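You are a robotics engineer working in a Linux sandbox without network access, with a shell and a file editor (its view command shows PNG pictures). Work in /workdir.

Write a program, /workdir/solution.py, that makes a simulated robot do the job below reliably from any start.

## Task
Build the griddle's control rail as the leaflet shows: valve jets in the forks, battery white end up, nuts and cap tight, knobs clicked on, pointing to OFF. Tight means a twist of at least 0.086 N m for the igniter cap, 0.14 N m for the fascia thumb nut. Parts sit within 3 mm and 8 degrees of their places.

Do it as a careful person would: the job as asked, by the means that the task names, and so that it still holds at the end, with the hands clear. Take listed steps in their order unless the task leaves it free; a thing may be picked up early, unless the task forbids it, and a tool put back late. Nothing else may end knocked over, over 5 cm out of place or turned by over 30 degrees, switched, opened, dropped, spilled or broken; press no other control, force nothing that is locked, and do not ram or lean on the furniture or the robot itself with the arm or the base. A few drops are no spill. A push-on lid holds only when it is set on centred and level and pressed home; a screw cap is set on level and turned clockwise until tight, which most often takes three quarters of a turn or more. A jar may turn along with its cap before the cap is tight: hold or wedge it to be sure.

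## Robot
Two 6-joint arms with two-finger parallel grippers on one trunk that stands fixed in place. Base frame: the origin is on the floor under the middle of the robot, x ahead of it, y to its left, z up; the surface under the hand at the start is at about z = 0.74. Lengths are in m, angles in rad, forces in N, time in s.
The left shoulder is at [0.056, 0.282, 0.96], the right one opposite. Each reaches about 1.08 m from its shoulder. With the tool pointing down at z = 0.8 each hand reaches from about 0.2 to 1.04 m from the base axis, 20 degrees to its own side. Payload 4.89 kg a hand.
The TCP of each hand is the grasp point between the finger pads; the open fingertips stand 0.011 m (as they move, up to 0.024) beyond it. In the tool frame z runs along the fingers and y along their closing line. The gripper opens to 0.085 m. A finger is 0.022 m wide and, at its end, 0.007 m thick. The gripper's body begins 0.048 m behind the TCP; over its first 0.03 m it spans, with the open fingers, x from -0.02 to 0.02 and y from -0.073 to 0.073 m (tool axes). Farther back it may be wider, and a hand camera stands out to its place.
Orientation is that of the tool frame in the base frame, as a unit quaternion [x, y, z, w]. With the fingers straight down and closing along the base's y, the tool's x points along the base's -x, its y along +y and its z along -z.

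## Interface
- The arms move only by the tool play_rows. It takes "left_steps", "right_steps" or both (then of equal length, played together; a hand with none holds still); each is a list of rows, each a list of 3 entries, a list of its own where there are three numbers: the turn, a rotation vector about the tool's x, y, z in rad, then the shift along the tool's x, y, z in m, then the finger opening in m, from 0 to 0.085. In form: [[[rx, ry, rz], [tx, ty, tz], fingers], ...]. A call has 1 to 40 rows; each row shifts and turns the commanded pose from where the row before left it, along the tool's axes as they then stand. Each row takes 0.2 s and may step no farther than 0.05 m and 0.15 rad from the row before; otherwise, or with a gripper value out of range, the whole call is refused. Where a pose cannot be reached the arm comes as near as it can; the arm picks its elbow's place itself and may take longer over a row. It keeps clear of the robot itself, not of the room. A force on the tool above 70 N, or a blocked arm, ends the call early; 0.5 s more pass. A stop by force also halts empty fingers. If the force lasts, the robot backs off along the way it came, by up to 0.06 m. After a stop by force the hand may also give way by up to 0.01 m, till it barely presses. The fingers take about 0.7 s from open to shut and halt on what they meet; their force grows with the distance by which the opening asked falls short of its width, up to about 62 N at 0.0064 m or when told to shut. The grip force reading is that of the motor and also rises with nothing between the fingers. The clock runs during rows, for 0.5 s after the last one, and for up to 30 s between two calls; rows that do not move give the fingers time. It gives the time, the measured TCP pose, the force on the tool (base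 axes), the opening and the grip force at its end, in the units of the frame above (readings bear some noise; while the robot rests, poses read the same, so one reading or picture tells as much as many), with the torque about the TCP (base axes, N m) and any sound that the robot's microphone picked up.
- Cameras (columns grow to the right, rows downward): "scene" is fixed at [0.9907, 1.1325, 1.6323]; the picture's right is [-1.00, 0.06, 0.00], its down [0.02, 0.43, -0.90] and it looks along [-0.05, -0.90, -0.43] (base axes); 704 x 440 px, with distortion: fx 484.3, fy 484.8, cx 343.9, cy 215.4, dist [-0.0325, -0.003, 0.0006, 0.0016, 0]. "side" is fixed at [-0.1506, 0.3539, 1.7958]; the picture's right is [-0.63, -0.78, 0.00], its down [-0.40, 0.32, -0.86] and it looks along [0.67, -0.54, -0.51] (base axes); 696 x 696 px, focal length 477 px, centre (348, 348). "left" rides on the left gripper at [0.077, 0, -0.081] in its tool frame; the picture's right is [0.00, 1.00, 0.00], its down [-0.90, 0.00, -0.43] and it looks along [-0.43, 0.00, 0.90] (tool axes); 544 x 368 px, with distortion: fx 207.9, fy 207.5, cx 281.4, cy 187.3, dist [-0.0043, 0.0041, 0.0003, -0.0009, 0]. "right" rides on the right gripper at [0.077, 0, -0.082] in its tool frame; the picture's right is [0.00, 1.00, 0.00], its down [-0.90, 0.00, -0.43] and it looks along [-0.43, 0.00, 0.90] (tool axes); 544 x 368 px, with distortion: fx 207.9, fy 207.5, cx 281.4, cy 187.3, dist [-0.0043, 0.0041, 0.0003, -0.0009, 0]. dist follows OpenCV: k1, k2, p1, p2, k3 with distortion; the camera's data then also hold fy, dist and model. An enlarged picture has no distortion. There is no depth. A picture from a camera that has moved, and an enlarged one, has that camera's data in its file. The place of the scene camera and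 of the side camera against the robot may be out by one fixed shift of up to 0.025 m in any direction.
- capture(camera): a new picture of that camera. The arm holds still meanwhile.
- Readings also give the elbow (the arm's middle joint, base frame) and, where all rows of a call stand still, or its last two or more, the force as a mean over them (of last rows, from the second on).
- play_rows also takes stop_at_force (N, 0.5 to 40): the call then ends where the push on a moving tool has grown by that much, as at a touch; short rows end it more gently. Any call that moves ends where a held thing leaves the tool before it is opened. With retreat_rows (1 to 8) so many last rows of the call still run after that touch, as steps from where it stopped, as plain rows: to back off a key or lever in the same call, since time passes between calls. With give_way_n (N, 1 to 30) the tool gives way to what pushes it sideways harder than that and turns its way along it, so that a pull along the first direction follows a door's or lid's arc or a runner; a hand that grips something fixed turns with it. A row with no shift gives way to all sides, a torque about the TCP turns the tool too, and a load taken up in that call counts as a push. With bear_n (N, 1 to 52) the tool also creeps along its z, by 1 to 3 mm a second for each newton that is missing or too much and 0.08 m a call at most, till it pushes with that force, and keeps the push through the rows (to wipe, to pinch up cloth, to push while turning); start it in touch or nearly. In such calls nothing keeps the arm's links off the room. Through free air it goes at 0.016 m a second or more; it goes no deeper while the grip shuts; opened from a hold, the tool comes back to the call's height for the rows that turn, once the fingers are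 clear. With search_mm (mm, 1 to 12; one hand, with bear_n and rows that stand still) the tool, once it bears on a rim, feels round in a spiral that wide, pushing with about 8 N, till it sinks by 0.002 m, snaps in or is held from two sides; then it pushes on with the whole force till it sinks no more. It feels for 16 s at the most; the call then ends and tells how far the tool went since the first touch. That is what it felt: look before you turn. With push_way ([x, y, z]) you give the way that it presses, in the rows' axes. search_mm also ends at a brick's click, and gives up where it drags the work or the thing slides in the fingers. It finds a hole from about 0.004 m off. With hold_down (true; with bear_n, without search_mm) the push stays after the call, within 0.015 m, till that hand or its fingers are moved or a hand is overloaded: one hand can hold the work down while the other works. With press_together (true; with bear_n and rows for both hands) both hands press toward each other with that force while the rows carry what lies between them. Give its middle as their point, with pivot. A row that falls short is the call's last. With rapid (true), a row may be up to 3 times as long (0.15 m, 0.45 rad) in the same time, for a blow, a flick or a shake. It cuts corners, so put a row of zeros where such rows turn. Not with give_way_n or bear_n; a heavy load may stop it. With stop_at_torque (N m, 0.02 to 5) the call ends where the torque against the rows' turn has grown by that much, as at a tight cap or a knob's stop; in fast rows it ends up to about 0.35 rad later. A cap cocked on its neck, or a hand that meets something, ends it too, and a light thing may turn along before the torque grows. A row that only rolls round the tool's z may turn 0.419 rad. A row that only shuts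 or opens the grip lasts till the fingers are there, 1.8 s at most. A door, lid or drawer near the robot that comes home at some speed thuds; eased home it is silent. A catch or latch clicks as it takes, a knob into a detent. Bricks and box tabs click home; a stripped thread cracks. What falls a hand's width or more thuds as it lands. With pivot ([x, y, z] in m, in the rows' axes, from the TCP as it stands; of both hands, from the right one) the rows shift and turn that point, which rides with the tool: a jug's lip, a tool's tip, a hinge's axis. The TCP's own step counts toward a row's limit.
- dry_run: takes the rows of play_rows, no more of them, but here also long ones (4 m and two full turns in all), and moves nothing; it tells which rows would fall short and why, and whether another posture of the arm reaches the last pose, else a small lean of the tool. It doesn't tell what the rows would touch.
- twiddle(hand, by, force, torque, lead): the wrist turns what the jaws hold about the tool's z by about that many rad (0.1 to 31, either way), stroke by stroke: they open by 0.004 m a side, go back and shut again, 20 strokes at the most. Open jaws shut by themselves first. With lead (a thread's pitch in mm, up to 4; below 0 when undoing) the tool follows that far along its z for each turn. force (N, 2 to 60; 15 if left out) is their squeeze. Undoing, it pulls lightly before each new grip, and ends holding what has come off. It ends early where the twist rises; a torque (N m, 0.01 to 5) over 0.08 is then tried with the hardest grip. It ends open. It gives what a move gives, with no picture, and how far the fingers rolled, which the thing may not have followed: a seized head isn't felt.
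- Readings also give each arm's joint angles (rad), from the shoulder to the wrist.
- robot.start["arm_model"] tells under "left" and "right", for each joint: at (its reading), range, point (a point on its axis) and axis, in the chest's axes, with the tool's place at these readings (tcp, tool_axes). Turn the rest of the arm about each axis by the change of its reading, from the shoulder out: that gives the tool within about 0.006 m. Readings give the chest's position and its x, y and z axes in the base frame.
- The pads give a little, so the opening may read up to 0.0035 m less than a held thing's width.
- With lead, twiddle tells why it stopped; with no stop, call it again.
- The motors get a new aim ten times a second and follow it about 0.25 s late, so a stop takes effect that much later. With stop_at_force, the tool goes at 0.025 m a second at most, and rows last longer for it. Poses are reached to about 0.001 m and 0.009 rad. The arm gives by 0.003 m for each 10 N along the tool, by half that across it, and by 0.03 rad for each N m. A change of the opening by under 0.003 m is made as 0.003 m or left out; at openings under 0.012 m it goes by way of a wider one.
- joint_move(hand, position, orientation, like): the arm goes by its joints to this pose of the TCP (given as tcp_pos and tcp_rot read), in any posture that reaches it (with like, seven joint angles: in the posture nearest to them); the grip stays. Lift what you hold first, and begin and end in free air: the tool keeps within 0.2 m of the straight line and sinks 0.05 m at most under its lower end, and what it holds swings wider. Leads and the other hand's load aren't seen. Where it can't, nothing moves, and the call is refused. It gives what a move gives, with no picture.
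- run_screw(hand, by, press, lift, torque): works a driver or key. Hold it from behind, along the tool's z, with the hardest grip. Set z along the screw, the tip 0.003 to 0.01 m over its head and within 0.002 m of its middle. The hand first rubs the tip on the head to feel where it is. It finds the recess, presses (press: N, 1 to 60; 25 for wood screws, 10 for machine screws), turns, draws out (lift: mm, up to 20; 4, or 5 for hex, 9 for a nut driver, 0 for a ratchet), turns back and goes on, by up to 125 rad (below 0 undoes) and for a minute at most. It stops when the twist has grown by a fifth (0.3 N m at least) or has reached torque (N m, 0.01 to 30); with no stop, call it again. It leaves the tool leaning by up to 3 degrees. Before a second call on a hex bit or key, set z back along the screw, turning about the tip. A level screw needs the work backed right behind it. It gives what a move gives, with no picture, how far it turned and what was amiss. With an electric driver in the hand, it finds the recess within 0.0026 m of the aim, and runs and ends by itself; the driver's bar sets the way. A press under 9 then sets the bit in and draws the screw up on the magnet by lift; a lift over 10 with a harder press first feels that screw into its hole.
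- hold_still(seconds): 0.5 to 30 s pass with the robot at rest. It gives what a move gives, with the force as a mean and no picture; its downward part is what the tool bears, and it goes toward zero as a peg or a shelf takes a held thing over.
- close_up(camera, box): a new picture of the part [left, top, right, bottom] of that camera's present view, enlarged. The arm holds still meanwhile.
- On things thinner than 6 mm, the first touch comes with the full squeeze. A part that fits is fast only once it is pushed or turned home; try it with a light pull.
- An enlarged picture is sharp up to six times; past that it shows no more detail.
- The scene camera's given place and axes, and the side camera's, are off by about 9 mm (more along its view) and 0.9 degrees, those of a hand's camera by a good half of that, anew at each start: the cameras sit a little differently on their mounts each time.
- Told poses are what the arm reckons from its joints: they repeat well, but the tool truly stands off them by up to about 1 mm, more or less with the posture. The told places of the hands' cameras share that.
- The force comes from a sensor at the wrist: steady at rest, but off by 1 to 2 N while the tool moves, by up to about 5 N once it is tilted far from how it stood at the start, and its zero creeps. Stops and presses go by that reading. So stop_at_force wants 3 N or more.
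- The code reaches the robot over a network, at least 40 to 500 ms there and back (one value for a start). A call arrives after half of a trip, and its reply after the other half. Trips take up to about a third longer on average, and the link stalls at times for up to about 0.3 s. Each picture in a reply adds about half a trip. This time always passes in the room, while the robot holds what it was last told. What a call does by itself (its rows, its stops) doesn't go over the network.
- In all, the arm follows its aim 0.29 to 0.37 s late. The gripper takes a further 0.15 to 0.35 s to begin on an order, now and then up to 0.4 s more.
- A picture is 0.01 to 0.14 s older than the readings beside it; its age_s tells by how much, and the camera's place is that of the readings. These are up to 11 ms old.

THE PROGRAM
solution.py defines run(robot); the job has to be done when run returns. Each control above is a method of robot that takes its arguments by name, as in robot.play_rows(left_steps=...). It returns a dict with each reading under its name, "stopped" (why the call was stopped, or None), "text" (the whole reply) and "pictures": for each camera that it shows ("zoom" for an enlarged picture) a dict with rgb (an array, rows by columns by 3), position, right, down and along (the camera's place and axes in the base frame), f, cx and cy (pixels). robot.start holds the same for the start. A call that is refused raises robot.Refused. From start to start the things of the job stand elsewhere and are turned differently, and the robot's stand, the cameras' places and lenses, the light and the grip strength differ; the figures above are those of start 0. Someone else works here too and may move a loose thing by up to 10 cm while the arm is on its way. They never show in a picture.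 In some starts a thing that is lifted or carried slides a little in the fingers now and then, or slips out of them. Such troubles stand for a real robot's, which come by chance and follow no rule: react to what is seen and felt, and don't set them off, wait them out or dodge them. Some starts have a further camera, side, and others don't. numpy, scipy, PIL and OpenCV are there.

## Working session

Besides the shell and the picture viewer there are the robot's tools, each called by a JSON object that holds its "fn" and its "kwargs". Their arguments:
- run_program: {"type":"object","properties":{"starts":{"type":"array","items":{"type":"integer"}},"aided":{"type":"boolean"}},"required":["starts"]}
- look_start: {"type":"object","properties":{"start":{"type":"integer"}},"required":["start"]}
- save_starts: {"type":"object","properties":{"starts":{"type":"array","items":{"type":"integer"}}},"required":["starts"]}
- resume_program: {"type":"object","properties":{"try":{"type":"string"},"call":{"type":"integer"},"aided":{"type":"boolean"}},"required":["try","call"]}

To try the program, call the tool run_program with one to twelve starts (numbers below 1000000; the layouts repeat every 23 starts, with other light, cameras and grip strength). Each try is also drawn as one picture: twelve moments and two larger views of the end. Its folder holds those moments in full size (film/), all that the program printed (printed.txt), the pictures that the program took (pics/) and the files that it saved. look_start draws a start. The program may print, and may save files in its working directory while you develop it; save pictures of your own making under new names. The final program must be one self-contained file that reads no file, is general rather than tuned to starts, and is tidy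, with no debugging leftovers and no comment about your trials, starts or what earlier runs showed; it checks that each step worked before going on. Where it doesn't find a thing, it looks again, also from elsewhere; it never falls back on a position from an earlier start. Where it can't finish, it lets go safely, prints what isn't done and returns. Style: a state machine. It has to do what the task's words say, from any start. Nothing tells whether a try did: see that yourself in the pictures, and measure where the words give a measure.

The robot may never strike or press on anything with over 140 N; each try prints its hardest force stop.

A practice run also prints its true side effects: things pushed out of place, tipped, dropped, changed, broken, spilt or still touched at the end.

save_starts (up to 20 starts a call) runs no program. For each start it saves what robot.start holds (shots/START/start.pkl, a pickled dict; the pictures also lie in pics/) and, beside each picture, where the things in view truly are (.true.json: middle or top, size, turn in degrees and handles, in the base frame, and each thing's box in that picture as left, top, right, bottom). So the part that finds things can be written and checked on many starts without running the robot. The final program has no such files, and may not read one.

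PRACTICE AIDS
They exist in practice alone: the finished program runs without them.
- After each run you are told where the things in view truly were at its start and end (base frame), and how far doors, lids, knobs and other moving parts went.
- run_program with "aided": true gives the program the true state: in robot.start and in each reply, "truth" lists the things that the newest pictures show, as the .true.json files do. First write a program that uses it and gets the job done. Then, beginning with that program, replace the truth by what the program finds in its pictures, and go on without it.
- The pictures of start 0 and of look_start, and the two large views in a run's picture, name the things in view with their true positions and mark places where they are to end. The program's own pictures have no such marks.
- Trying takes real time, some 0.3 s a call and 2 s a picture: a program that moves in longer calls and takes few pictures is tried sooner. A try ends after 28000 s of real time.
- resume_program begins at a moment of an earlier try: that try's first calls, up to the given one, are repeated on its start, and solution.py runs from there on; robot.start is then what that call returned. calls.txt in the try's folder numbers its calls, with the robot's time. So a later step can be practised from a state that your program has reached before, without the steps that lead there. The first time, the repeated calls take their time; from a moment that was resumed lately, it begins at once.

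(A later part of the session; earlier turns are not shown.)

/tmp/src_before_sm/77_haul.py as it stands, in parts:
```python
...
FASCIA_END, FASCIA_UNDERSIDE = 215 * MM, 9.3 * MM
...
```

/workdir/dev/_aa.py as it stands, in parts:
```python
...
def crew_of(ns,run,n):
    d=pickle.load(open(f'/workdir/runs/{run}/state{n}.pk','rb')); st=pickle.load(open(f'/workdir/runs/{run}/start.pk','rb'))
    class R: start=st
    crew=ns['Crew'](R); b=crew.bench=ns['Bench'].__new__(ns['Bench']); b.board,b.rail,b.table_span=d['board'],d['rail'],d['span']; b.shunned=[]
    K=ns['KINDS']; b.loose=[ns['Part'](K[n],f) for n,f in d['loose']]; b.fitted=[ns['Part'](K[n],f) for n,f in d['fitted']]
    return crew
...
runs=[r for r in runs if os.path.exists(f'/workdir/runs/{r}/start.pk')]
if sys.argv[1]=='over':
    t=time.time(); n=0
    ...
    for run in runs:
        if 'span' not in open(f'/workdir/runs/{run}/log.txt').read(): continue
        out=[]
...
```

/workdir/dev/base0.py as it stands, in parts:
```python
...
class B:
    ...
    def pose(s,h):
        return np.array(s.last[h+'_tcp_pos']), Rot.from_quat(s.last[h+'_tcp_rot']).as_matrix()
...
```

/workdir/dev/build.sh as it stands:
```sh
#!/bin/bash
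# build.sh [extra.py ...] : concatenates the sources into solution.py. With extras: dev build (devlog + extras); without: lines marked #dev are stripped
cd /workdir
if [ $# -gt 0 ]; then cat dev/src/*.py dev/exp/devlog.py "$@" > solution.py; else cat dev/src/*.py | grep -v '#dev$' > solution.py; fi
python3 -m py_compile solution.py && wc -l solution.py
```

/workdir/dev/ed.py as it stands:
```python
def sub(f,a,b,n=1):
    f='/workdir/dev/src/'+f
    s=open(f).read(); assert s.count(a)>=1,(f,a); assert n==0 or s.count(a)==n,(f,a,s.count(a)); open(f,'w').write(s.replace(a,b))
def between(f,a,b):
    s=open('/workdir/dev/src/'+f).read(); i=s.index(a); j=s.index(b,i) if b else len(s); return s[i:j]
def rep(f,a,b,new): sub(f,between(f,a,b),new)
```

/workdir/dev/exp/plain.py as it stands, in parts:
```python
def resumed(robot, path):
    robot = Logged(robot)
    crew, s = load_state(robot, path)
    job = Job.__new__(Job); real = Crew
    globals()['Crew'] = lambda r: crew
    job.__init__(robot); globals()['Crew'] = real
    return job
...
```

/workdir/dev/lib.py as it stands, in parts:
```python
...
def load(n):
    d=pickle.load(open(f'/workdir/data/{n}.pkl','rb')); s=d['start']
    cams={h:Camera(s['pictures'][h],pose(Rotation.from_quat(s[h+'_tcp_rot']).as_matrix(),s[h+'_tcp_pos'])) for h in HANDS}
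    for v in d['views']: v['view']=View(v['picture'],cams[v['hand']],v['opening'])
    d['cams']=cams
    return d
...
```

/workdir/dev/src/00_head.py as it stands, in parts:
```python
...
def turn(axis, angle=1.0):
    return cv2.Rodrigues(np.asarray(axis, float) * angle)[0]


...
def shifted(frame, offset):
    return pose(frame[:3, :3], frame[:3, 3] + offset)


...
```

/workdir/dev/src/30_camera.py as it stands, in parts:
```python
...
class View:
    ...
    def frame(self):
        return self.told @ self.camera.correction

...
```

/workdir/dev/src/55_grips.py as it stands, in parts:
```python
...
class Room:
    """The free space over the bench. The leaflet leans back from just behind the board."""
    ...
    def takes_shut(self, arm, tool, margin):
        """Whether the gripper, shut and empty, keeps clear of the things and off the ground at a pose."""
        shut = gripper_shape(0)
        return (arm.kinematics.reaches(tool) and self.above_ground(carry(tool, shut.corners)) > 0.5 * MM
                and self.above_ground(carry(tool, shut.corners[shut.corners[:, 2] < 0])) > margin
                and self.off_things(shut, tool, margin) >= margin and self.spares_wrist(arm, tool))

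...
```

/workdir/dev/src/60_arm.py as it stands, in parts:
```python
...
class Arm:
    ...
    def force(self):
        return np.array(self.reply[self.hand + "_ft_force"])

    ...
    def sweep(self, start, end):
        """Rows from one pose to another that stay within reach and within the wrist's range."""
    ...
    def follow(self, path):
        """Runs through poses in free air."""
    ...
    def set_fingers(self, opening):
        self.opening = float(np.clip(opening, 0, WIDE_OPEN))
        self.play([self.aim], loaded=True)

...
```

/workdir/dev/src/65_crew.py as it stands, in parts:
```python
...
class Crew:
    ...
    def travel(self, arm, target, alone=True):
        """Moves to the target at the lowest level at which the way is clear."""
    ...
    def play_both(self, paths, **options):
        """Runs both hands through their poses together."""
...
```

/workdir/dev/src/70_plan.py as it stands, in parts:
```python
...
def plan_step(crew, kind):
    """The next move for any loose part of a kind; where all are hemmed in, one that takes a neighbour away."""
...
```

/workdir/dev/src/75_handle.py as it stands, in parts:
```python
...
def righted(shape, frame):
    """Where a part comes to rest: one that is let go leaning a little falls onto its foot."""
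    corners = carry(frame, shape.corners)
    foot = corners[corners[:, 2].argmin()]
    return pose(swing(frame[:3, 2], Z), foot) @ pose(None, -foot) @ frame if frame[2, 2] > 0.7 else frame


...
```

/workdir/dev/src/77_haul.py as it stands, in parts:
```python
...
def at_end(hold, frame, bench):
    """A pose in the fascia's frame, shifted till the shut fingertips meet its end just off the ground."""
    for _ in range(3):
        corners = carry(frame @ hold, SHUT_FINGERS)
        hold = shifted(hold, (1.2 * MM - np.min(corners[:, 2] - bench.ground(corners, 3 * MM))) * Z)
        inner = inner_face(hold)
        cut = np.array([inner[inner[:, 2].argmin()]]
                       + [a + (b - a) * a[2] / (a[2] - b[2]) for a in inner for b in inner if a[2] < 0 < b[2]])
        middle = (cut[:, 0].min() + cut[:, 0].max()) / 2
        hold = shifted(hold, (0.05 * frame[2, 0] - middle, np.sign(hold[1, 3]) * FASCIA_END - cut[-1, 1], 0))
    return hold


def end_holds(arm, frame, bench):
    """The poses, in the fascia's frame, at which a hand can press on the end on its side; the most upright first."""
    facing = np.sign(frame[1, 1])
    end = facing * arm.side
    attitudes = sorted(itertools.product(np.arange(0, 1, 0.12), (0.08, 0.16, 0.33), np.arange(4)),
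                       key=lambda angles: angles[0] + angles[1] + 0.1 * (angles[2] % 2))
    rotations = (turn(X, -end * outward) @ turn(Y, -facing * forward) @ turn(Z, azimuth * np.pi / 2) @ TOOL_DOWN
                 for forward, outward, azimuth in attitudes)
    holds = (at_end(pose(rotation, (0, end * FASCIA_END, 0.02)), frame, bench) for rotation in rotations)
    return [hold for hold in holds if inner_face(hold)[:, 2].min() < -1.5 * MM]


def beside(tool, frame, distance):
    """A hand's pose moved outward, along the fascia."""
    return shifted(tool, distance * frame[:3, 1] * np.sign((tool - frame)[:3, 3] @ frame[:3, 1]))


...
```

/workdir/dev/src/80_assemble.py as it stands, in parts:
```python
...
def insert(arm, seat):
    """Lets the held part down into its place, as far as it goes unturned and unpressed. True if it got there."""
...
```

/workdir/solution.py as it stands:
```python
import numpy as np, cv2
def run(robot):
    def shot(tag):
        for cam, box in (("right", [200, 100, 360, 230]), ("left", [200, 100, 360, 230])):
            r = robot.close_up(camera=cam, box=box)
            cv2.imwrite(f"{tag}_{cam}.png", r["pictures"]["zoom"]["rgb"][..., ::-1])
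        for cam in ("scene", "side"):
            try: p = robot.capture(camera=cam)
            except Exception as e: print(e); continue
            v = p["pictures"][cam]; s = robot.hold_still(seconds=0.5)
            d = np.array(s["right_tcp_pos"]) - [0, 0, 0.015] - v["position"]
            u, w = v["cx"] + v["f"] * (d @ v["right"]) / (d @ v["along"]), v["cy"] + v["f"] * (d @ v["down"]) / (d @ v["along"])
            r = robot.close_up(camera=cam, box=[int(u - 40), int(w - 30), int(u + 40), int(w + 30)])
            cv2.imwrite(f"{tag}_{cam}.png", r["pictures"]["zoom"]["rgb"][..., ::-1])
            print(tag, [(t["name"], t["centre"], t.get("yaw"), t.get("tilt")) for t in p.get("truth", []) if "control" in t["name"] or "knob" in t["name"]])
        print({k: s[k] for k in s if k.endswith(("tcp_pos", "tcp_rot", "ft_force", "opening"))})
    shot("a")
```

View /tmp/m.png

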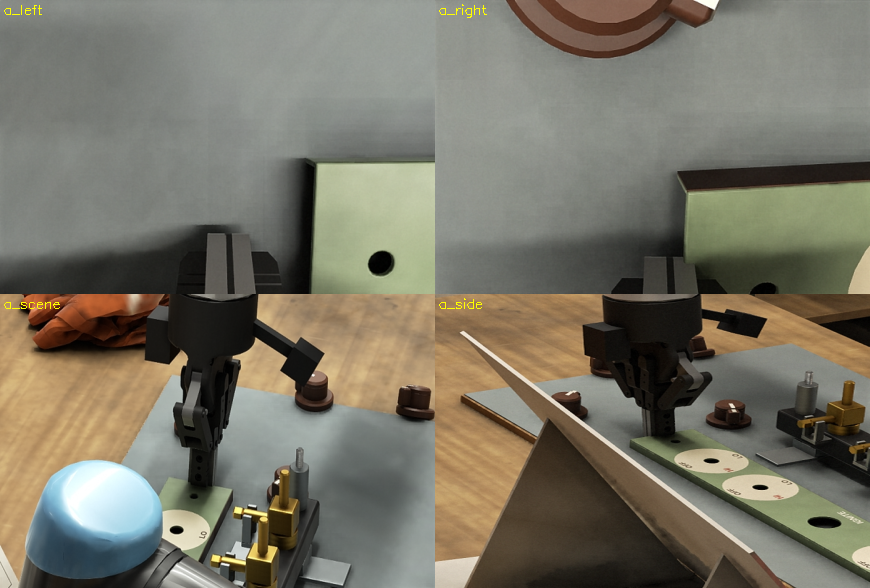

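```bash
cd /workdir; grep -n "SAVED state5" runs/037_start118/log.txt; cat > dev/exp/haulx.py <<'EOF'
exec(open('/workdir/dev/exp/plain.py').read().split('def run')[0])
def run(robot):
    exec(open('/workdir/dev/exp/deck_cfg.txt').read(), globals())
    job = resumed(robot, STATE); crew = job.crew; bench = crew.bench; robot = job.robot
    part = next(p for p in bench.loose if p.kind.name == 'fascia'); home = part.frame.copy()
    def truth():
        t = robot.capture(camera='scene')['truth']
        return next(np.array(x['centre']) for x in t if x['name'] == 'control fascia')
    t0 = truth(); f0 = part.frame.copy()
    for arm in crew.arms: arm.opening = 0.0
    first = True
    for k, (azimuth, forward, outward, height, press_n) in enumerate(TRIALS):
        t = truth(); part.frame = shifted(f0, (t - t0) * [1, 1, 0]); frame = part.frame
        holds = []
        for arm in crew.arms:
            facing = np.sign(frame[1, 1]); end = facing * arm.side
            az = azimuth if azimuth % 2 == 0 else (azimuth if arm.side > 0 else 4 - azimuth)
            rot = turn(X, -end * outward) @ turn(Y, -facing * forward) @ turn(Z, az * np.pi / 2) @ TOOL_DOWN
            holds.append(shifted(at_end(pose(rot, (0, end * FASCIA_END, 0.02)), frame, bench), (height - 1.2) * MM * Z))
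        room = Room(bench, without=[part])
        if not all(room.takes_shut(a, beside(frame @ h, frame, d), 2 * MM) for a, h in zip(crew.arms, holds) for d in (0, 0.012)):
            print(k, (azimuth, forward, outward, height, press_n), 'no room'); continue
        tools = [frame @ h for h in holds]
        for arm, tool in zip(crew.arms, tools):
            over = shifted(beside(tool, frame, 0.009), 0.05 * Z)
            if first: crew.travel(arm, over, alone=False)
            else: arm.follow(arm.sweep(arm.aim, over))
        first = False
        crew.play_both([[shifted(beside(tool, frame, 0.009), h * Z) for h in (0.02, 0.005, 0, 0)] for tool in tools])
        crew.play_both([[tool] * 2 for tool in tools])
        def where(): return [round(1000 * arm.side * (arm.tool - tool)[1, 3], 1) for arm, tool in zip(crew.arms, tools)]
        def forces(): return [arm.force[1:].round(1).tolist() for arm in crew.arms]
        crew.play_both([[arm.aim] * 6 for arm in crew.arms], bear_n=press_n, press_together=True); w1 = where()
        path = [(0, 3), (0, 6), (-5, 6), (-10, 6), (-5, 6), (0, 6), (0, 3), (0, 0)]
        crew.play_both([[shifted(arm.aim, np.array([x, 0, z]) * MM) for x, z in path] for arm in crew.arms], bear_n=press_n, press_together=True); w2 = where(); f2 = forces()
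        t1 = truth()
        for distance in (HAUL_GIVE, HAUL_GAP):
            crew.play_both([[beside(arm.aim, frame, share * distance) for share in (0.5, 1, 1)] for arm in crew.arms])
        w3, f3 = where(), forces(); t2 = truth()
        crew.play_both([[shifted(arm.aim, share * 0.05 * Z) for share in (0.3, 0.6, 1)] for arm in crew.arms])
        t3 = truth()
        print(k, (azimuth, forward, outward, height, press_n), 'span', round(sum(w1), 1), round(sum(w2), 1), w2, 'Fz', [f[1] for f in f2], 'off', f3, 'moved', (1000 * (t2 - t1)).round(), (1000 * (t3 - t1)).round())
        if t3[2] - t1[2] > 0.004:
            print('HOOKED'); 
            for arm in crew.arms: arm.set_fingers(0.03); arm.set_fingers(0)
            crew.play_both([[beside(arm.aim, frame, d) for d in (0.01, 0.02, 0.02)] for arm in crew.arms])
            if abs(truth()[2] - t1[2]) > 0.002: return
EOF
cat > dev/exp/deck_cfg.txt <<'EOF'
STATE='/workdir/runs/037_start118/state5.pk'
TRIALS=[(a,f,o,h,18) for a in (0,1) for f in (0,0.24) for o in (0.08,0.16) for h in (1.2,2.5,4.5)]
EOF
dev/build.sh dev/exp/haulx.py
```

```text
501:[274] SAVED state5.pk
3024 solution.py
```

{"fn": "resume_program", "kwargs": {"try": "037_start118", "call": 274, "aided": true}}

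```text
refused: try: one of 042_start197, 042_start203, 042_start202, 042_start204, 042_start205, 042_start200, 042_start206, 042_start198, 043_start202, 044_start202, 046_start110, 047_start110
```

```bash
cd /workdir; python3 - <<'EOF'
import pickle, numpy as np
s=pickle.load(open('runs/033_start110/state5.pk','rb'))
L=[]
for n,f in s['loose']:
    f=f.copy()
    if n=='fascia': f[:3,:3]=np.eye(3); f[:2,3]=[0.9418,-0.151]
    if n=='knob' and abs(f[1,3]+0.415)<0.01: f[:2,3]=[0.975,-0.448]
    L.append((n,f))
s['loose']=L; s['call']=296
pickle.dump(s,open('dev/exp/s296.pk','wb'))
EOF
sed -i "s#^STATE.*#STATE='/workdir/dev/exp/s296.pk'#" dev/exp/deck_cfg.txt; cat dev/exp/deck_cfg.txt
```

```text
STATE='/workdir/dev/exp/s296.pk'
TRIALS=[(a,f,o,h,18) for a in (0,1) for f in (0,0.24) for o in (0.08,0.16) for h in (1.2,2.5,4.5)]
```

{"fn": "resume_program", "kwargs": {"try": "046_start110", "call": 296, "aided": true}}

```text
start 110: the program ran to its end; ended at 768 s after 98 calls; force stops 0; side effects: none; picture: runs/048_start110/film.png
truly, at the start (base frame, m): gas valve middle [0.824, 0.194, 0.783], turned 15.0 degrees; gas valve middle [0.925, 0.306, 0.783], turned 32.0 degrees; gas valve middle [0.722, 0.209, 0.783], turned -111.0 degrees; gas valve middle [0.965, 0.236, 0.783], turned -97.0 degrees; igniter barrel middle [0.876, 0.203, 0.778], turned 132.0 degrees; igniter battery middle [0.667, -0.044, 0.765], turned 89.0 degrees; control fascia middle [0.975, -0.115, 0.757], turned -90.0 degrees; burner knob middle [0.79, -0.548, 0.759], turned -44.0 degrees; burner knob middle [0.883, -0.529, 0.765], turned -103.0 degrees; burner knob middle [0.869, -0.375, 0.765], turned -22.0 degrees; burner knob middle [0.935, -0.416, 0.765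], turned 119.0 degrees; igniter cap middle [0.742, -0.112, 0.766], turned -52.0 degrees; fascia thumb nut middle [0.682, -0.205, 0.747], turned -106.0 degrees; fascia thumb nut middle [0.705, -0.304, 0.759], turned 28.0 degrees
truly, at the end (base frame, m): gas valve middle [0.861, -0.035, 0.823], turned -90.0 degrees; gas valve middle [0.86, -0.195, 0.823], turned -90.0 degrees; gas valve middle [0.86, -0.26, 0.823], turned -90.0 degrees; gas valve middle [0.861, 0.03, 0.823], turned -90.0 degrees; igniter barrel middle [0.846, -0.116, 0.818], turned 89.0 degrees; igniter battery middle [0.667, -0.044, 0.765], turned 89.0 degrees; control fascia middle [0.943, -0.147, 0.757], turned -90.0 degrees; burner knob middle [0.791, -0.549, 0.759], turned -44.0 degrees; burner knob middle [0.884, -0.529, 0.765], turned -103.0 degrees; burner knob middle [0.869, -0.375, 0.765], turned -22.0 degrees; burner knob middle [0.976, -0.449, 0.765], turned 126.0 degrees; fascia thumb nut middle [0.682, -0.205, 0.747], turned -106.0 degrees; fascia thumb nut middle [0.705, -0.304, 0.759], turned 28.0 degrees; gas rail middle [0.845, -0.102, 0.798], turned -90.0 degrees; griddle board middle [0.86, -0.115, 0.753], turned -90.0 degrees; griddle leaflet middle [1.173, -0.008, 0.873], turned -97.0 degrees
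0 (0, 0, 0.08, 1.2, 18) no room
1 (0, 0, 0.08, 2.5, 18) no room
2 (0, 0, 0.08, 4.5, 18) no room
3 (0, 0, 0.16, 1.2, 18) no room
4 (0, 0, 0.16, 2.5, 18) no room
5 (0, 0, 0.16, 4.5, 18) no room
6 (0, 0.24, 0.08, 1.2, 18) no room
7 (0, 0.24, 0.08, 2.5, 18) no room
8 (0, 0.24, 0.08, 4.5, 18) no room
9 (0, 0.24, 0.16, 1.2, 18) no room
10 (0, 0.24, 0.16, 2.5, 18) no room
11 (0, 0.24, 0.16, 4.5, 18) no room
12 (1, 0, 0.08, 1.2, 18) no room
13 (1, 0, 0.08, 2.5, 18) no room
14 (1, 0, 0.08, 4.5, 18) no room
15 (1, 0, 0.16, 1.2, 18) no room
16 (1, 0, 0.16, 2.5, 18) no room
17 (1, 0, 0.16, 4.5, 18) no room
18 (1, 0.24, 0.08, 1.2, 18) span -1.3 -1.3 [np.float64(-0.2), np.float64(-1.1)] Fz [0.4, 0.3] off [[-0.4, -0.2], [1.0, -0.1]] moved [0. 0. 0.] [0. 0. 0.]
19 (1, 0.24, 0.08, 2.5, 18) span -0.8 -0.9 [np.float64(-0.8), np.float64(-0.1)] Fz [0.6, 0.2] off [[-0.1, -0.5], [1.0, 0.1]] moved [0. 0. 0.] [0. 0. 0.]
20 (1, 0.24, 0.08, 4.5, 18) span -0.8 -0.9 [np.float64(0.0), np.float64(-0.9)] Fz [2.1, 1.0] off [[-0.4, -0.3], [1.0, -0.1]] moved [0. 0. 0.] [0. 0. 0.]
21 (1, 0.24, 0.16, 1.2, 18) span -1.0 -1.1 [np.float64(-0.0), np.float64(-1.1)] Fz [0.6, -0.7] off [[-0.7, -0.3], [0.9, 0.1]] moved [0. 0. 0.] [0. 0. 0.]
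22 (1, 0.24, 0.16, 2.5, 18) span -1.0 -1.1 [np.float64(-0.1), np.float64(-1.0)] Fz [0.2, 0.1] off [[-0.5, -0.3], [0.9, 0.1]] moved [-1.  0.  0.] [-1.  0.  0.]
23 (1, 0.24, 0.16, 4.5, 18) span -0.9 -0.9 [np.float64(0.2), np.float64(-1.1)] Fz [1.0, -0.8] off [[-0.4, -0.1], [1.4, -0.1]] moved [-1.  0.  0.] [-1.  0.  0.]
```

```bash
cd /workdir; python3 - <<'EOF'
s=open('dev/exp/haulx.py').read()
a=s.index("        for arm in crew.arms:\n            facing"); b=s.index("        tools = [frame @ h")
s=s[:a]+'''        room = Room(bench, without=[part])
        for arm in crew.arms:
            facing = np.sign(frame[1, 1]); end = facing * arm.side
            for az in (azimuth, azimuth + 2):
                rot = turn(X, -end * outward) @ turn(Y, -facing * forward) @ turn(Z, az * np.pi / 2) @ TOOL_DOWN
                h = shifted(at_end(pose(rot, (0, end * FASCIA_END, 0.02)), frame, bench), (height - 1.2) * MM * Z)
                if all(room.takes_shut(arm, beside(frame @ h, frame, d), 2 * MM) for d in (0, 0.012)):
                    holds.append(h); break
        if len(holds) < 2:
            print(k, (azimuth, forward, outward, height, press_n), 'no room'); continue
'''+s[b:]
s=s.replace("[round(1000 * arm.side * (arm.tool - tool)[1, 3], 1)","[round(float(1000 * arm.side * (arm.tool - tool)[1, 3]), 1)")
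open('dev/exp/haulx.py','w').write(s)
EOF
cat > dev/exp/deck_cfg.txt <<'EOF'
STATE='/workdir/dev/exp/s296.pk'
TRIALS=[(0,f,o,h,18) for f in (0,0.12,0.24,0.48) for o in (0.08,0.16,0.33) for h in (4.5,2.5,1.2)]
EOF
dev/build.sh dev/exp/haulx.py; cd dev; cat > _ab.py <<'EOF'
exec(open('_aa.py').read().split("if sys.argv")[0])
src=open('src/77_haul.py').read()
import re
odd=src[src.index('def end_holds'):src.index('def beside')].replace('np.arange(4)','(1, 3)')
def att(h): 
    z=h[:3,2]; return f"{'odd' if abs(h[0,1])>0.6 else 'even'} f{abs(z[0]):.2f} o{abs(z[1]):.2f}"
orig=end_holds
for run in runs:
    if 'span' not in open(f'/workdir/runs/{run}/log.txt').read(): continue
    out=[]
    for variant in (0,1):
        if variant: exec(odd)
        else: end_holds=orig
        crew=crew_of(globals(),run,5); t=time.time(); txt=''
        for _ in range(5):
            try: m=plan_step(crew,KINDS['fascia'])
            except Exception as e: txt+='FAIL '+str(e); break
            if isinstance(m,Haul): txt+=f"{m.target[:2,3].round(3)} {[att(h) for h in m.holds]} "; m.part.frame=m.target
            elif m.final: break
            else: txt+=f'move {m.part.kind.name} '; m.part.frame=righted(m.part.kind.shape,m.target)
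        out.append(txt)
    print(run,int(run.split('start')[1])%23,out[0],'\n       ',out[1],flush=True)
EOF
OMP_NUM_THREADS=1 timeout 560 python3 _ab.py
```

```text
3026 solution.py
033_start101 9 [ 0.943 -0.134] ['even f0.24 o0.08', 'even f0.12 o0.16']  
        [ 0.943 -0.134] ['even f0.24 o0.08', 'even f0.12 o0.16'] 
033_start103 11 [ 0.912 -0.046] ['even f0.00 o0.08', 'odd f0.12 o0.08']  
        [ 0.912 -0.046] ['even f0.00 o0.08', 'odd f0.12 o0.08'] 
033_start104 12 [0.903 0.034] ['even f0.00 o0.08', 'even f0.00 o0.08']  
        [0.903 0.034] ['even f0.00 o0.08', 'even f0.00 o0.08'] 
033_start105 13 [0.942 0.204] ['even f0.12 o0.08', 'odd f0.24 o0.15']  
        [0.942 0.204] ['even f0.12 o0.08', 'odd f0.24 o0.15'] 
033_start106 14 [0.902 0.016] ['even f0.00 o0.08', 'even f0.00 o0.08']  
        [0.902 0.016] ['even f0.00 o0.08', 'even f0.00 o0.08'] 
033_start108 16 [ 0.922 -0.186] ['odd f0.24 o0.08', 'even f0.00 o0.08']  
        [ 0.922 -0.186] ['odd f0.24 o0.08', 'even f0.00 o0.08'] 
033_start110 18 [ 0.942 -0.134] ['even f0.24 o0.08', 'even f0.00 o0.16']  
        [ 0.942 -0.134] ['even f0.24 o0.08', 'even f0.00 o0.16'] 
033_start111 19 [ 0.941 -0.145] ['even f0.74 o0.11', 'even f0.35 o0.07']  
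        [ 0.941 -0.145] ['even f0.74 o0.11', 'even f0.35 o0.07'] 
033_start113 21 [ 0.943 -0.134] ['even f0.24 o0.08', 'even f0.12 o0.16']  
        [ 0.943 -0.134] ['even f0.24 o0.08', 'even f0.12 o0.16'] 
033_start114 22 [0.952 0.186] ['even f0.12 o0.08', 'odd f0.24 o0.08']  
        [0.952 0.186] ['even f0.12 o0.08', 'odd f0.24 o0.08'] 
037_start116 1 [0.951 0.184] ['even f0.12 o0.08', 'odd f0.24 o0.08']  
        [0.951 0.184] ['even f0.12 o0.08', 'odd f0.24 o0.08'] 
037_start118 3 [ 0.903 -0.017] ['even f0.00 o0.08', 'even f0.00 o0.08']  
        [ 0.903 -0.017] ['even f0.00 o0.08', 'even f0.00 o0.08'] 
037_start119 4 [ 0.932 -0.095] ['even f0.24 o0.08', 'even f0.24 o0.08']  
        [ 0.932 -0.095] ['even f0.24 o0.08', 'even f0.24 o0.08'] 
037_start121 6 [ 0.93  -0.136] ['even f0.35 o0.07', 'even f0.24 o0.08']  
        [ 0.93  -0.136] ['even f0.35 o0.07', 'even f0.24 o0.08'] 
037_start130 15 [0.943 0.135] ['even f0.12 o0.16', 'odd f0.12 o0.08']  
        [0.943 0.135] ['even f0.12 o0.16', 'odd f0.12 o0.08'] 
037_start134 19 [ 0.942 -0.145] ['even f0.74 o0.11', 'even f0.35 o0.07']  
        [ 0.942 -0.145] ['even f0.74 o0.11', 'even f0.35 o0.07'] 
037_start135 20 [0.971 0.082] ['even f0.00 o0.08', 'even f0.12 o0.16'] [0.942 0.202] ['even f0.00 o0.16', 'even f0.24 o0.08']  
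        [0.971 0.082] ['even f0.00 o0.08', 'even f0.12 o0.16'] [0.942 0.202] ['even f0.00 o0.16', 'even f0.24 o0.08'] 
038_start137 22 [0.953 0.185] ['even f0.12 o0.08', 'odd f0.24 o0.08']  
        [0.953 0.185] ['even f0.12 o0.08', 'odd f0.24 o0.08'] 
038_start141 3 [ 0.903 -0.015] ['even f0.00 o0.08', 'even f0.00 o0.08']  
        [ 0.903 -0.015] ['even f0.00 o0.08', 'even f0.00 o0.08'] 
038_start150 12 [0.911 0.053] ['even f0.00 o0.08', 'even f0.00 o0.08']  
        [0.911 0.053] ['even f0.00 o0.08', 'even f0.00 o0.08'] 
038_start152 14 [0.903 0.033] ['even f0.00 o0.08', 'even f0.00 o0.08']  
        [0.903 0.033] ['even f0.00 o0.08', 'even f0.00 o0.08'] 
038_start160 22 [0.951 0.185] ['even f0.12 o0.08', 'odd f0.24 o0.08']  
        [0.951 0.185] ['even f0.12 o0.08', 'odd f0.24 o0.08'] 
039_start162 1 [0.951 0.184] ['even f0.12 o0.08', 'odd f0.24 o0.08']  
        [0.951 0.184] ['even f0.12 o0.08', 'odd f0.24 o0.08'] 
039_start164 3 [ 0.903 -0.017] ['even f0.00 o0.08', 'even f0.00 o0.08']  
        [ 0.903 -0.017] ['even f0.00 o0.08', 'even f0.00 o0.08'] 
039_start165 4 [ 0.931 -0.092] ['even f0.24 o0.08', 'even f0.24 o0.08']  
        [ 0.931 -0.092] ['even f0.24 o0.08', 'even f0.24 o0.08'] 
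039_start167 6 [ 0.931 -0.136] ['even f0.35 o0.07', 'even f0.24 o0.08']  
        [ 0.931 -0.136] ['even f0.35 o0.07', 'even f0.24 o0.08'] 
039_start175 14 [0.903 0.013] ['even f0.00 o0.08', 'even f0.00 o0.08']  
        [0.903 0.013] ['even f0.00 o0.08', 'even f0.00 o0.08'] 
039_start180 19 [ 0.942 -0.145] ['even f0.74 o0.11', 'even f0.35 o0.07']  
        [ 0.942 -0.145] ['even f0.74 o0.11', 'even f0.35 o0.07'] 
039_start183 22 [0.952 0.183] ['even f0.12 o0.08', 'odd f0.24 o0.08']  
        [0.952 0.183] ['even f0.12 o0.08', 'odd f0.24 o0.08'] 
```

{"fn": "resume_program", "kwargs": {"try": "046_start110", "call": 296, "aided": true}}

```text
start 110: the program ran to its end; ended at 1187 s after 398 calls; force stops 0; side effects: none; picture: runs/049_start110/film.png
truly, at the start (base frame, m): gas valve middle [0.824, 0.194, 0.783], turned 15.0 degrees; gas valve middle [0.925, 0.306, 0.783], turned 32.0 degrees; gas valve middle [0.722, 0.209, 0.783], turned -111.0 degrees; gas valve middle [0.965, 0.236, 0.783], turned -97.0 degrees; igniter barrel middle [0.876, 0.203, 0.778], turned 132.0 degrees; igniter battery middle [0.667, -0.044, 0.765], turned 89.0 degrees; control fascia middle [0.975, -0.115, 0.757], turned -90.0 degrees; burner knob middle [0.79, -0.548, 0.759], turned -44.0 degrees; burner knob middle [0.883, -0.529, 0.765], turned -103.0 degrees; burner knob middle [0.869, -0.375, 0.765], turned -22.0 degrees; burner knob middle [0.935, -0.416, 0.765], turned 119.0 degrees; igniter cap middle [0.742, -0.112, 0.766], turned -52.0 degrees; fascia thumb nut middle [0.682, -0.205, 0.747], turned -106.0 degrees; fascia thumb nut middle [0.705, -0.304, 0.759], turned 28.0 degrees
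truly, at the end (base frame, m): gas valve middle [0.858, -0.035, 0.823], turned -90.0 degrees; gas valve middle [0.859, -0.195, 0.823], turned -90.0 degrees; gas valve middle [0.86, -0.26, 0.823], turned -90.0 degrees; gas valve middle [0.857, 0.03, 0.823], turned -90.0 degrees; igniter barrel middle [0.844, -0.115, 0.818], turned 90.0 degrees; igniter battery middle [0.667, -0.044, 0.765], turned 89.0 degrees; control fascia middle [0.948, -0.159, 0.757], turned -91.0 degrees; burner knob middle [0.791, -0.549, 0.759], turned -45.0 degrees; burner knob middle [0.884, -0.529, 0.765], turned -103.0 degrees; burner knob middle [0.869, -0.375, 0.765], turned -22.0 degrees; burner knob middle [0.976, -0.449, 0.765], turned 126.0 degrees; igniter cap middle [0.742, -0.112, 0.766], turned -52.0 degrees; fascia thumb nut middle [0.682, -0.205, 0.747], turned -106.0 degrees; fascia thumb nut middle [0.705, -0.304, 0.759], turned 28.0 degrees; gas rail middle [0.843, -0.102, 0.798], turned -89.0 degrees; griddle board middle [0.86, -0.115, 0.753], turned -90.0 degrees
 1.2, 18) span -6.4 -6.4 [-3.6, -2.8] Fz [0.0, -0.9] off [[-0.1, -0.3], [0.5, -0.1]] moved [ 0.  0. -1.] [ 0.  0. -1.]
18 (0, 0.24, 0.08, 4.5, 18) span -6.6 -6.9 [-3.0, -3.9] Fz [2.1, -0.4] off [[-0.8, -0.1], [0.9, 0.2]] moved [-1.  0.  0.] [-1.  0.  0.]
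19 (0, 0.24, 0.08, 2.5, 18) span -5.4 -5.5 [-2.7, -2.8] Fz [1.0, -0.5] off [[-0.4, -0.1], [0.7, 0.3]] moved [ 0.  0. -1.] [ 0.  0. -1.]
20 (0, 0.24, 0.08, 1.2, 18) span -4.7 -5.3 [-2.4, -2.9] Fz [4.7, 2.5] off [[-0.4, 0.1], [1.0, 0.3]] moved [0. 0. 0.] [0. 0. 0.]
21 (0, 0.24, 0.16, 4.5, 18) span -6.0 -6.2 [-3.0, -3.2] Fz [1.8, -1.1] off [[-0.7, -0.2], [1.3, -0.2]] moved [0. 0. 0.] [0. 0. 0.]
22 (0, 0.24, 0.16, 2.5, 18) span -5.9 -6.1 [-2.8, -3.3] Fz [1.2, 0.3] off [[-0.5, -0.1], [1.1, 0.1]] moved [0. 0. 0.] [0. 0. 0.]
23 (0, 0.24, 0.16, 1.2, 18) span -6.2 -6.5 [-3.0, -3.5] Fz [4.9, -0.9] off [[-0.5, 0.0], [0.8, -0.2]] moved [0. 0. 0.] [0. 0. 0.]
24 (0, 0.24, 0.33, 4.5, 18) span -7.3 -7.6 [-4.2, -3.4] Fz [0.2, 0.4] off [[-0.2, 0.0], [1.6, 0.0]] moved [-1.  0.  0.] [-1.  0.  0.]
25 (0, 0.24, 0.33, 2.5, 18) span -7.1 -7.5 [-3.7, -3.8] Fz [0.9, -0.7] off [[-0.3, 0.0], [1.1, -0.2]] moved [-1.  0.  0.] [-1.  0.  0.]
26 (0, 0.24, 0.33, 1.2, 18) span -7.5 -7.8 [-4.2, -3.6] Fz [-0.9, -0.6] off [[-0.2, -0.2], [1.2, 0.0]] moved [-1.  1.  0.] [-1.  1.  0.]
27 (0, 0.48, 0.08, 4.5, 18) span -6.0 -6.4 [-2.8, -3.6] Fz [1.9, 0.1] off [[-0.8, -0.4], [2.0, -0.3]] moved [0. 1. 0.] [0. 1. 0.]
28 (0, 0.48, 0.08, 2.5, 18) span -5.2 -5.4 [-2.4, -3.0] Fz [2.0, -0.1] off [[-0.9, -0.4], [1.9, 0.1]] moved [0. 0. 0.] [0. 0. 0.]
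29 (0, 0.48, 0.08, 1.2, 18) span -4.9 -5.5 [-2.1, -3.4] Fz [4.2, 0.8] off [[-1.0, -0.1], [1.6, 0.1]] moved [0. 0. 0.] [0. 0. 0.]
30 (0, 0.48, 0.16, 4.5, 18) span -7.1 -7.3 [-3.8, -3.5] Fz [0.1, -0.9] off [[-1.1, -0.6], [2.1, 0.1]] moved [ 0.  0. -1.] [ 0.  0. -1.]
31 (0, 0.48, 0.16, 2.5, 18) span -6.4 -6.3 [-3.4, -2.9] Fz [0.0, -0.4] off [[-1.1, -0.5], [1.9, -0.3]] moved [-1.  1.  0.] [-1.  1.  0.]
32 (0, 0.48, 0.16, 1.2, 18) span -6.3 -6.5 [-3.6, -2.9] Fz [1.2, -0.3] off [[-1.0, -0.3], [1.8, 0.3]] moved [0. 0. 0.] [0. 0. 0.]
33 (0, 0.48, 0.33, 4.5, 18) span -33.7 -114.3 [-56.7, -57.6] Fz [6.4, 5.0] off [[-6.3, 6.9], [5.5, 5.6]] moved [0. 0. 0.] [0. 0. 0.]
34 (0, 0.48, 0.33, 2.5, 18) span -8.4 -8.5 [-4.7, -3.8] Fz [1.8, -0.9] off [[-1.1, -0.4], [2.0, 0.1]] moved [0. 0. 0.] [0. 0. 0.]
35 (0, 0.48, 0.33, 1.2, 18) span -8.2 -8.4 [-4.1, -4.3] Fz [1.2, 0.1] off [[-0.8, -0.3], [2.1, 0.1]] moved [0. 0. 0.] [0. 0. 0.]
```

```bash
cd /workdir; head -18 runs/049_start110/printed.txt; cd dev; sed -i 's/if variant: exec(odd)/import lib\n        if variant: exec(odd,lib.__dict__)/; s/else: end_holds=orig/else: lib.end_holds=orig/' _ab.py; sed -i 's/^    out=\[\]$/    out=[]\n    n=int(run.split("start")[1])%23\n    if n in seen: continue\n    seen.add(n)/; s/^orig=end_holds/orig=end_holds; seen=set()/' _ab.py;  OMP_NUM_THREADS=1 timeout 560 python3 _ab.py
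```

```text
0 (0, 0, 0.08, 4.5, 18) no room
1 (0, 0, 0.08, 2.5, 18) no room
2 (0, 0, 0.08, 1.2, 18) no room
3 (0, 0, 0.16, 4.5, 18) no room
4 (0, 0, 0.16, 2.5, 18) no room
5 (0, 0, 0.16, 1.2, 18) no room
6 (0, 0, 0.33, 4.5, 18) span -32.2 -47.1 [-22.8, -24.3] Fz [0.7, 0.2] off [[0.6, 0.1], [0.2, -0.4]] moved [0. 0. 0.] [0. 0. 0.]
7 (0, 0, 0.33, 2.5, 18) span -7.6 -7.8 [-3.8, -4.0] Fz [-1.0, -1.2] off [[0.2, -0.1], [0.4, 0.0]] moved [-1. -1. -1.] [-1. -1. -1.]
8 (0, 0, 0.33, 1.2, 18) span -9.0 -9.2 [-4.5, -4.7] Fz [0.8, -0.8] off [[0.5, 0.2], [-0.1, -0.1]] moved [ 0. -5. -1.] [ 0. -5. -1.]
9 (0, 0.12, 0.08, 4.5, 18) span -6.0 -6.4 [-2.8, -3.6] Fz [0.0, 0.0] off [[0.1, -0.1], [0.7, 0.2]] moved [-1.  0. -1.] [-1.  0. -1.]
10 (0, 0.12, 0.08, 2.5, 18) span -5.1 -5.4 [-2.5, -2.9] Fz [3.2, 0.2] off [[-0.4, -0.2], [0.6, 0.3]] moved [0. 0. 0.] [0. 0. 0.]
11 (0, 0.12, 0.08, 1.2, 18) span 0.8 0.6 [0.3, 0.3] Fz [1.5, 2.2] off [[0.0, -0.3], [0.8, 0.3]] moved [0. 0. 0.] [0. 0. 0.]
12 (0, 0.12, 0.16, 4.5, 18) span -6.5 -7.0 [-3.2, -3.8] Fz [0.0, 0.1] off [[-0.2, 0.1], [0.4, 0.1]] moved [-1.  0.  0.] [-1.  0.  0.]
13 (0, 0.12, 0.16, 2.5, 18) span -6.3 -6.4 [-2.6, -3.8] Fz [1.1, -0.9] off [[-0.3, 0.0], [1.0, 0.0]] moved [-1.  0.  0.] [-1.  0.  0.]
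14 (0, 0.12, 0.16, 1.2, 18) span -6.3 -6.5 [-3.3, -3.2] Fz [4.7, 0.7] off [[-0.2, -0.1], [0.7, -0.1]] moved [0. 0. 0.] [0. 0. 0.]
15 (0, 0.12, 0.33, 4.5, 18) span -7.4 -7.5 [-3.9, -3.6] Fz [0.9, 0.5] off [[-0.3, 0.0], [0.4, 0.0]] moved [0. 0. 0.] [0. 0. 0.]
16 (0, 0.12, 0.33, 2.5, 18) span -7.5 -7.7 [-4.4, -3.3] Fz [0.3, -0.8] off [[0.0, -0.4], [0.6, 0.1]] moved [ 0.  0. -1.] [ 0.  0. -1.]
17 (0, 0.12, 0.33, 1.2, 18) span -6.4 -6.4 [-3.6, -2.8] Fz [0.0, -0.9] off [[-0.1, -0.3], [0.5, -0.1]] moved [ 0.  0. -1.] [ 0.  0. -1.]
033_start101 9 [ 0.943 -0.134] ['even f0.24 o0.08', 'even f0.12 o0.16']  
        [ 0.943 -0.134] ['odd f0.24 o0.08', 'odd f0.12 o0.08'] 
033_start103 11 [ 0.912 -0.046] ['even f0.00 o0.08', 'odd f0.12 o0.08']  
        [ 0.912 -0.046] ['odd f0.00 o0.08', 'odd f0.12 o0.08'] 
033_start104 12 [0.903 0.034] ['even f0.00 o0.08', 'even f0.00 o0.08']  
        [0.903 0.034] ['odd f0.00 o0.08', 'odd f0.00 o0.08'] 
033_start105 13 [0.942 0.204] ['even f0.12 o0.08', 'odd f0.24 o0.15']  
        [0.942 0.204] ['odd f0.12 o0.08', 'odd f0.24 o0.15'] 
033_start106 14 [0.902 0.016] ['even f0.00 o0.08', 'even f0.00 o0.08']  
        [0.902 0.016] ['odd f0.00 o0.08', 'odd f0.00 o0.08'] 
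033_start108 16 [ 0.922 -0.186] ['odd f0.24 o0.08', 'even f0.00 o0.08']  
        [ 0.922 -0.186] ['odd f0.24 o0.08', 'odd f0.00 o0.08'] 
033_start110 18 [ 0.942 -0.134] ['even f0.24 o0.08', 'even f0.00 o0.16']  
        [ 0.942 -0.134] ['odd f0.24 o0.08', 'odd f0.00 o0.16'] 
033_start111 19 [ 0.941 -0.145] ['even f0.74 o0.11', 'even f0.35 o0.07']  
        [ 0.951 -0.125] ['even f0.82 o0.05', 'odd f0.35 o0.07'] [ 0.941 -0.125] ['odd f0.12 o0.08', 'odd f0.00 o0.08'] 
033_start113 21 [ 0.943 -0.134] ['even f0.24 o0.08', 'even f0.12 o0.16']  
        [ 0.943 -0.134] ['odd f0.24 o0.08', 'odd f0.12 o0.08'] 
033_start114 22 [0.952 0.186] ['even f0.12 o0.08', 'odd f0.24 o0.08']  
        [0.952 0.186] ['odd f0.12 o0.08', 'odd f0.24 o0.08'] 
037_start116 1 [0.951 0.184] ['even f0.12 o0.08', 'odd f0.24 o0.08']  
        [0.951 0.184] ['odd f0.12 o0.08', 'odd f0.24 o0.08'] 
037_start118 3 [ 0.903 -0.017] ['even f0.00 o0.08', 'even f0.00 o0.08']  
        [ 0.903 -0.017] ['odd f0.00 o0.08', 'odd f0.00 o0.08'] 
037_start119 4 [ 0.932 -0.095] ['even f0.24 o0.08', 'even f0.24 o0.08']  
        [ 0.932 -0.095] ['odd f0.24 o0.08', 'odd f0.24 o0.08'] 
037_start121 6 [ 0.93  -0.136] ['even f0.35 o0.07', 'even f0.24 o0.08']  
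        [ 0.93  -0.136] ['odd f0.35 o0.07', 'odd f0.24 o0.08'] 
037_start130 15 [0.943 0.135] ['even f0.12 o0.16', 'odd f0.12 o0.08']  
        [0.943 0.135] ['odd f0.12 o0.08', 'odd f0.12 o0.08'] 
037_start135 20 [0.971 0.082] ['even f0.00 o0.08', 'even f0.12 o0.16'] [0.942 0.202] ['even f0.00 o0.16', 'even f0.24 o0.08']  
        move knob [0.942 0.202] ['odd f0.00 o0.08', 'odd f0.24 o0.08'] 
```

```bash
cd /workdir/dev; cat > /tmp/e.py <<'EOF'
import sys; sys.path.insert(0,'/workdir/dev')
from ed import *
sub('77_haul.py','(1.2 * MM - np.min(corners','(2.5 * MM - np.min(corners')
sub('77_haul.py','''    """The poses, in the fascia's frame, at which a hand can press on the end on its side; the most upright first."""
''','''    """The poses, in the fascia's frame, at which a hand can press on the end on its side. The most upright come
    first, and the fingers' sides before their backs, which yield and may catch on the thin plate."""
''')
sub('77_haul.py','angles[0] + angles[1] + 0.1 * (angles[2] % 2))','angles[0] + angles[1] - 0.4 * (angles[2] % 2))')
EOF
python3 /tmp/e.py; sed -i 's/for variant in (0,1)/for variant in (0,)/; s/out\[0\],.*flush/out[0],flush/; s/if n in seen: continue/pass/; s/abs(h\[0,1\])>0.6/abs(h[1,1])<0.6/' _ab.py; OMP_NUM_THREADS=1 timeout 560 python3 _ab.py
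```

```text
033_start101 9 [ 0.943 -0.134] ['odd f0.24 o0.08', 'odd f0.12 o0.08'] 
033_start103 11 [ 0.912 -0.046] ['odd f0.00 o0.08', 'odd f0.12 o0.08'] 
033_start104 12 [0.903 0.034] ['odd f0.00 o0.08', 'odd f0.00 o0.08'] 
033_start105 13 [0.942 0.204] ['odd f0.12 o0.08', 'odd f0.24 o0.15'] 
033_start106 14 [0.902 0.016] ['odd f0.00 o0.08', 'odd f0.00 o0.08'] 
033_start108 16 [ 0.922 -0.186] ['odd f0.24 o0.08', 'odd f0.00 o0.08'] 
033_start110 18 [ 0.942 -0.134] ['odd f0.24 o0.08', 'odd f0.00 o0.16'] 
033_start111 19 FAIL there is no way to take a fascia
033_start113 21 [ 0.943 -0.134] ['odd f0.24 o0.08', 'odd f0.12 o0.08'] 
033_start114 22 [0.952 0.186] ['odd f0.12 o0.08', 'odd f0.24 o0.08'] 
037_start116 1 [0.951 0.184] ['odd f0.12 o0.08', 'odd f0.24 o0.08'] 
037_start118 3 [ 0.903 -0.017] ['odd f0.00 o0.08', 'odd f0.00 o0.08'] 
037_start119 4 [ 0.932 -0.095] ['even f0.35 o0.07', 'even f0.24 o0.08'] 
037_start121 6 [ 0.93  -0.136] ['even f0.35 o0.07', 'even f0.24 o0.08'] 
037_start130 15 [0.943 0.135] ['odd f0.12 o0.08', 'odd f0.12 o0.08'] 
037_start134 19 FAIL there is no way to take a fascia
037_start135 20 [0.971 0.082] ['odd f0.00 o0.08', 'even f0.12 o0.16'] [0.942 0.202] ['odd f0.00 o0.16', 'odd f0.24 o0.08'] 
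038_start137 22 [0.953 0.185] ['odd f0.12 o0.08', 'odd f0.24 o0.08'] 
038_start141 3 [ 0.903 -0.015] ['odd f0.00 o0.08', 'odd f0.00 o0.08'] 
038_start150 12 [0.911 0.053] ['odd f0.00 o0.08', 'odd f0.00 o0.08'] 
038_start152 14 [0.903 0.033] ['odd f0.00 o0.08', 'odd f0.00 o0.08'] 
038_start160 22 [0.951 0.185] ['odd f0.12 o0.08', 'odd f0.24 o0.08'] 
039_start162 1 [0.951 0.184] ['odd f0.12 o0.08', 'odd f0.24 o0.08'] 
039_start164 3 [ 0.903 -0.017] ['odd f0.00 o0.08', 'odd f0.00 o0.08'] 
039_start165 4 [ 0.931 -0.092] ['even f0.24 o0.08', 'even f0.24 o0.08'] 
039_start167 6 [ 0.931 -0.136] ['even f0.46 o0.07', 'even f0.24 o0.08'] 
039_start175 14 [0.903 0.013] ['odd f0.00 o0.08', 'odd f0.00 o0.08'] 
039_start180 19 FAIL there is no way to take a fascia
039_start183 22 [0.952 0.183] ['odd f0.12 o0.08', 'odd f0.24 o0.08'] 
```

```bash
cd /workdir/dev; cat > /tmp/e.py <<'EOF'
import sys; sys.path.insert(0,'/workdir/dev')
from ed import *
sub('77_haul.py','(2.5 * MM - np.min(corners','(1.2 * MM - np.min(corners')
sub('77_haul.py','''    first, and the fingers' sides before their backs, which yield and may catch on the thin plate."""
''','''    first, and the fingers' sides before their backs, which catch on the thin plate unless they lean forward."""
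''')
sub('77_haul.py','''                 for forward, outward, azimuth in attitudes)''','''                 for forward, outward, azimuth in attitudes if azimuth % 2 or forward > 0.2)''')
EOF
python3 /tmp/e.py; OMP_NUM_THREADS=1 timeout 560 python3 _ab.py
```

```text
033_start101 9 [ 0.943 -0.134] ['odd f0.24 o0.08', 'odd f0.12 o0.08'] 
033_start103 11 [ 0.912 -0.046] ['odd f0.00 o0.08', 'odd f0.12 o0.08'] 
033_start104 12 [0.903 0.034] ['odd f0.00 o0.08', 'odd f0.00 o0.08'] 
033_start105 13 [0.942 0.204] ['odd f0.12 o0.08', 'odd f0.24 o0.15'] 
033_start106 14 [0.902 0.016] ['odd f0.00 o0.08', 'odd f0.00 o0.08'] 
033_start108 16 [ 0.922 -0.186] ['odd f0.24 o0.08', 'odd f0.00 o0.08'] 
033_start110 18 [ 0.942 -0.134] ['odd f0.24 o0.08', 'odd f0.00 o0.16'] 
033_start111 19 [ 0.941 -0.145] ['even f0.74 o0.11', 'odd f0.35 o0.07'] 
033_start113 21 [ 0.943 -0.134] ['odd f0.24 o0.08', 'odd f0.12 o0.08'] 
033_start114 22 [0.952 0.186] ['odd f0.12 o0.08', 'odd f0.24 o0.08'] 
037_start116 1 [0.951 0.184] ['odd f0.12 o0.08', 'odd f0.24 o0.08'] 
037_start118 3 [ 0.903 -0.017] ['odd f0.00 o0.08', 'odd f0.00 o0.08'] 
037_start119 4 [ 0.932 -0.095] ['odd f0.24 o0.08', 'odd f0.24 o0.08'] 
037_start121 6 [ 0.93  -0.136] ['odd f0.35 o0.07', 'odd f0.24 o0.08'] 
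037_start130 15 [0.943 0.135] ['odd f0.12 o0.08', 'odd f0.12 o0.08'] 
037_start134 19 [ 0.942 -0.145] ['even f0.74 o0.11', 'odd f0.35 o0.07'] 
037_start135 20 move knob [0.942 0.202] ['odd f0.00 o0.08', 'odd f0.24 o0.08'] 
038_start137 22 [0.953 0.185] ['odd f0.12 o0.08', 'odd f0.24 o0.08'] 
038_start141 3 [ 0.903 -0.015] ['odd f0.00 o0.08', 'odd f0.00 o0.08'] 
038_start150 12 [0.911 0.053] ['odd f0.00 o0.08', 'odd f0.00 o0.08'] 
038_start152 14 [0.903 0.033] ['odd f0.00 o0.08', 'odd f0.00 o0.08'] 
038_start160 22 [0.951 0.185] ['odd f0.12 o0.08', 'odd f0.24 o0.08'] 
039_start162 1 [0.951 0.184] ['odd f0.12 o0.08', 'odd f0.24 o0.08'] 
039_start164 3 [ 0.903 -0.017] ['odd f0.00 o0.08', 'odd f0.00 o0.08'] 
039_start165 4 [ 0.931 -0.092] ['odd f0.24 o0.08', 'odd f0.24 o0.08'] 
039_start167 6 [ 0.931 -0.136] ['odd f0.35 o0.07', 'odd f0.24 o0.08'] 
039_start175 14 [0.903 0.013] ['odd f0.00 o0.08', 'odd f0.00 o0.08'] 
039_start180 19 [ 0.942 -0.145] ['even f0.74 o0.11', 'odd f0.35 o0.07'] 
039_start183 22 [0.952 0.183] ['odd f0.12 o0.08', 'odd f0.24 o0.08'] 
```

```bash
cd /workdir; echo "STATE='/workdir/shots/202/start.pkl'; UNTIL=6; FIRST=False; FITTED=('barrel','valve')" > dev/exp/deck_cfg.txt; dev/build.sh dev/exp/plain.py; ls shots/202
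```

```text
3012 solution.py
pics
start.pkl
```

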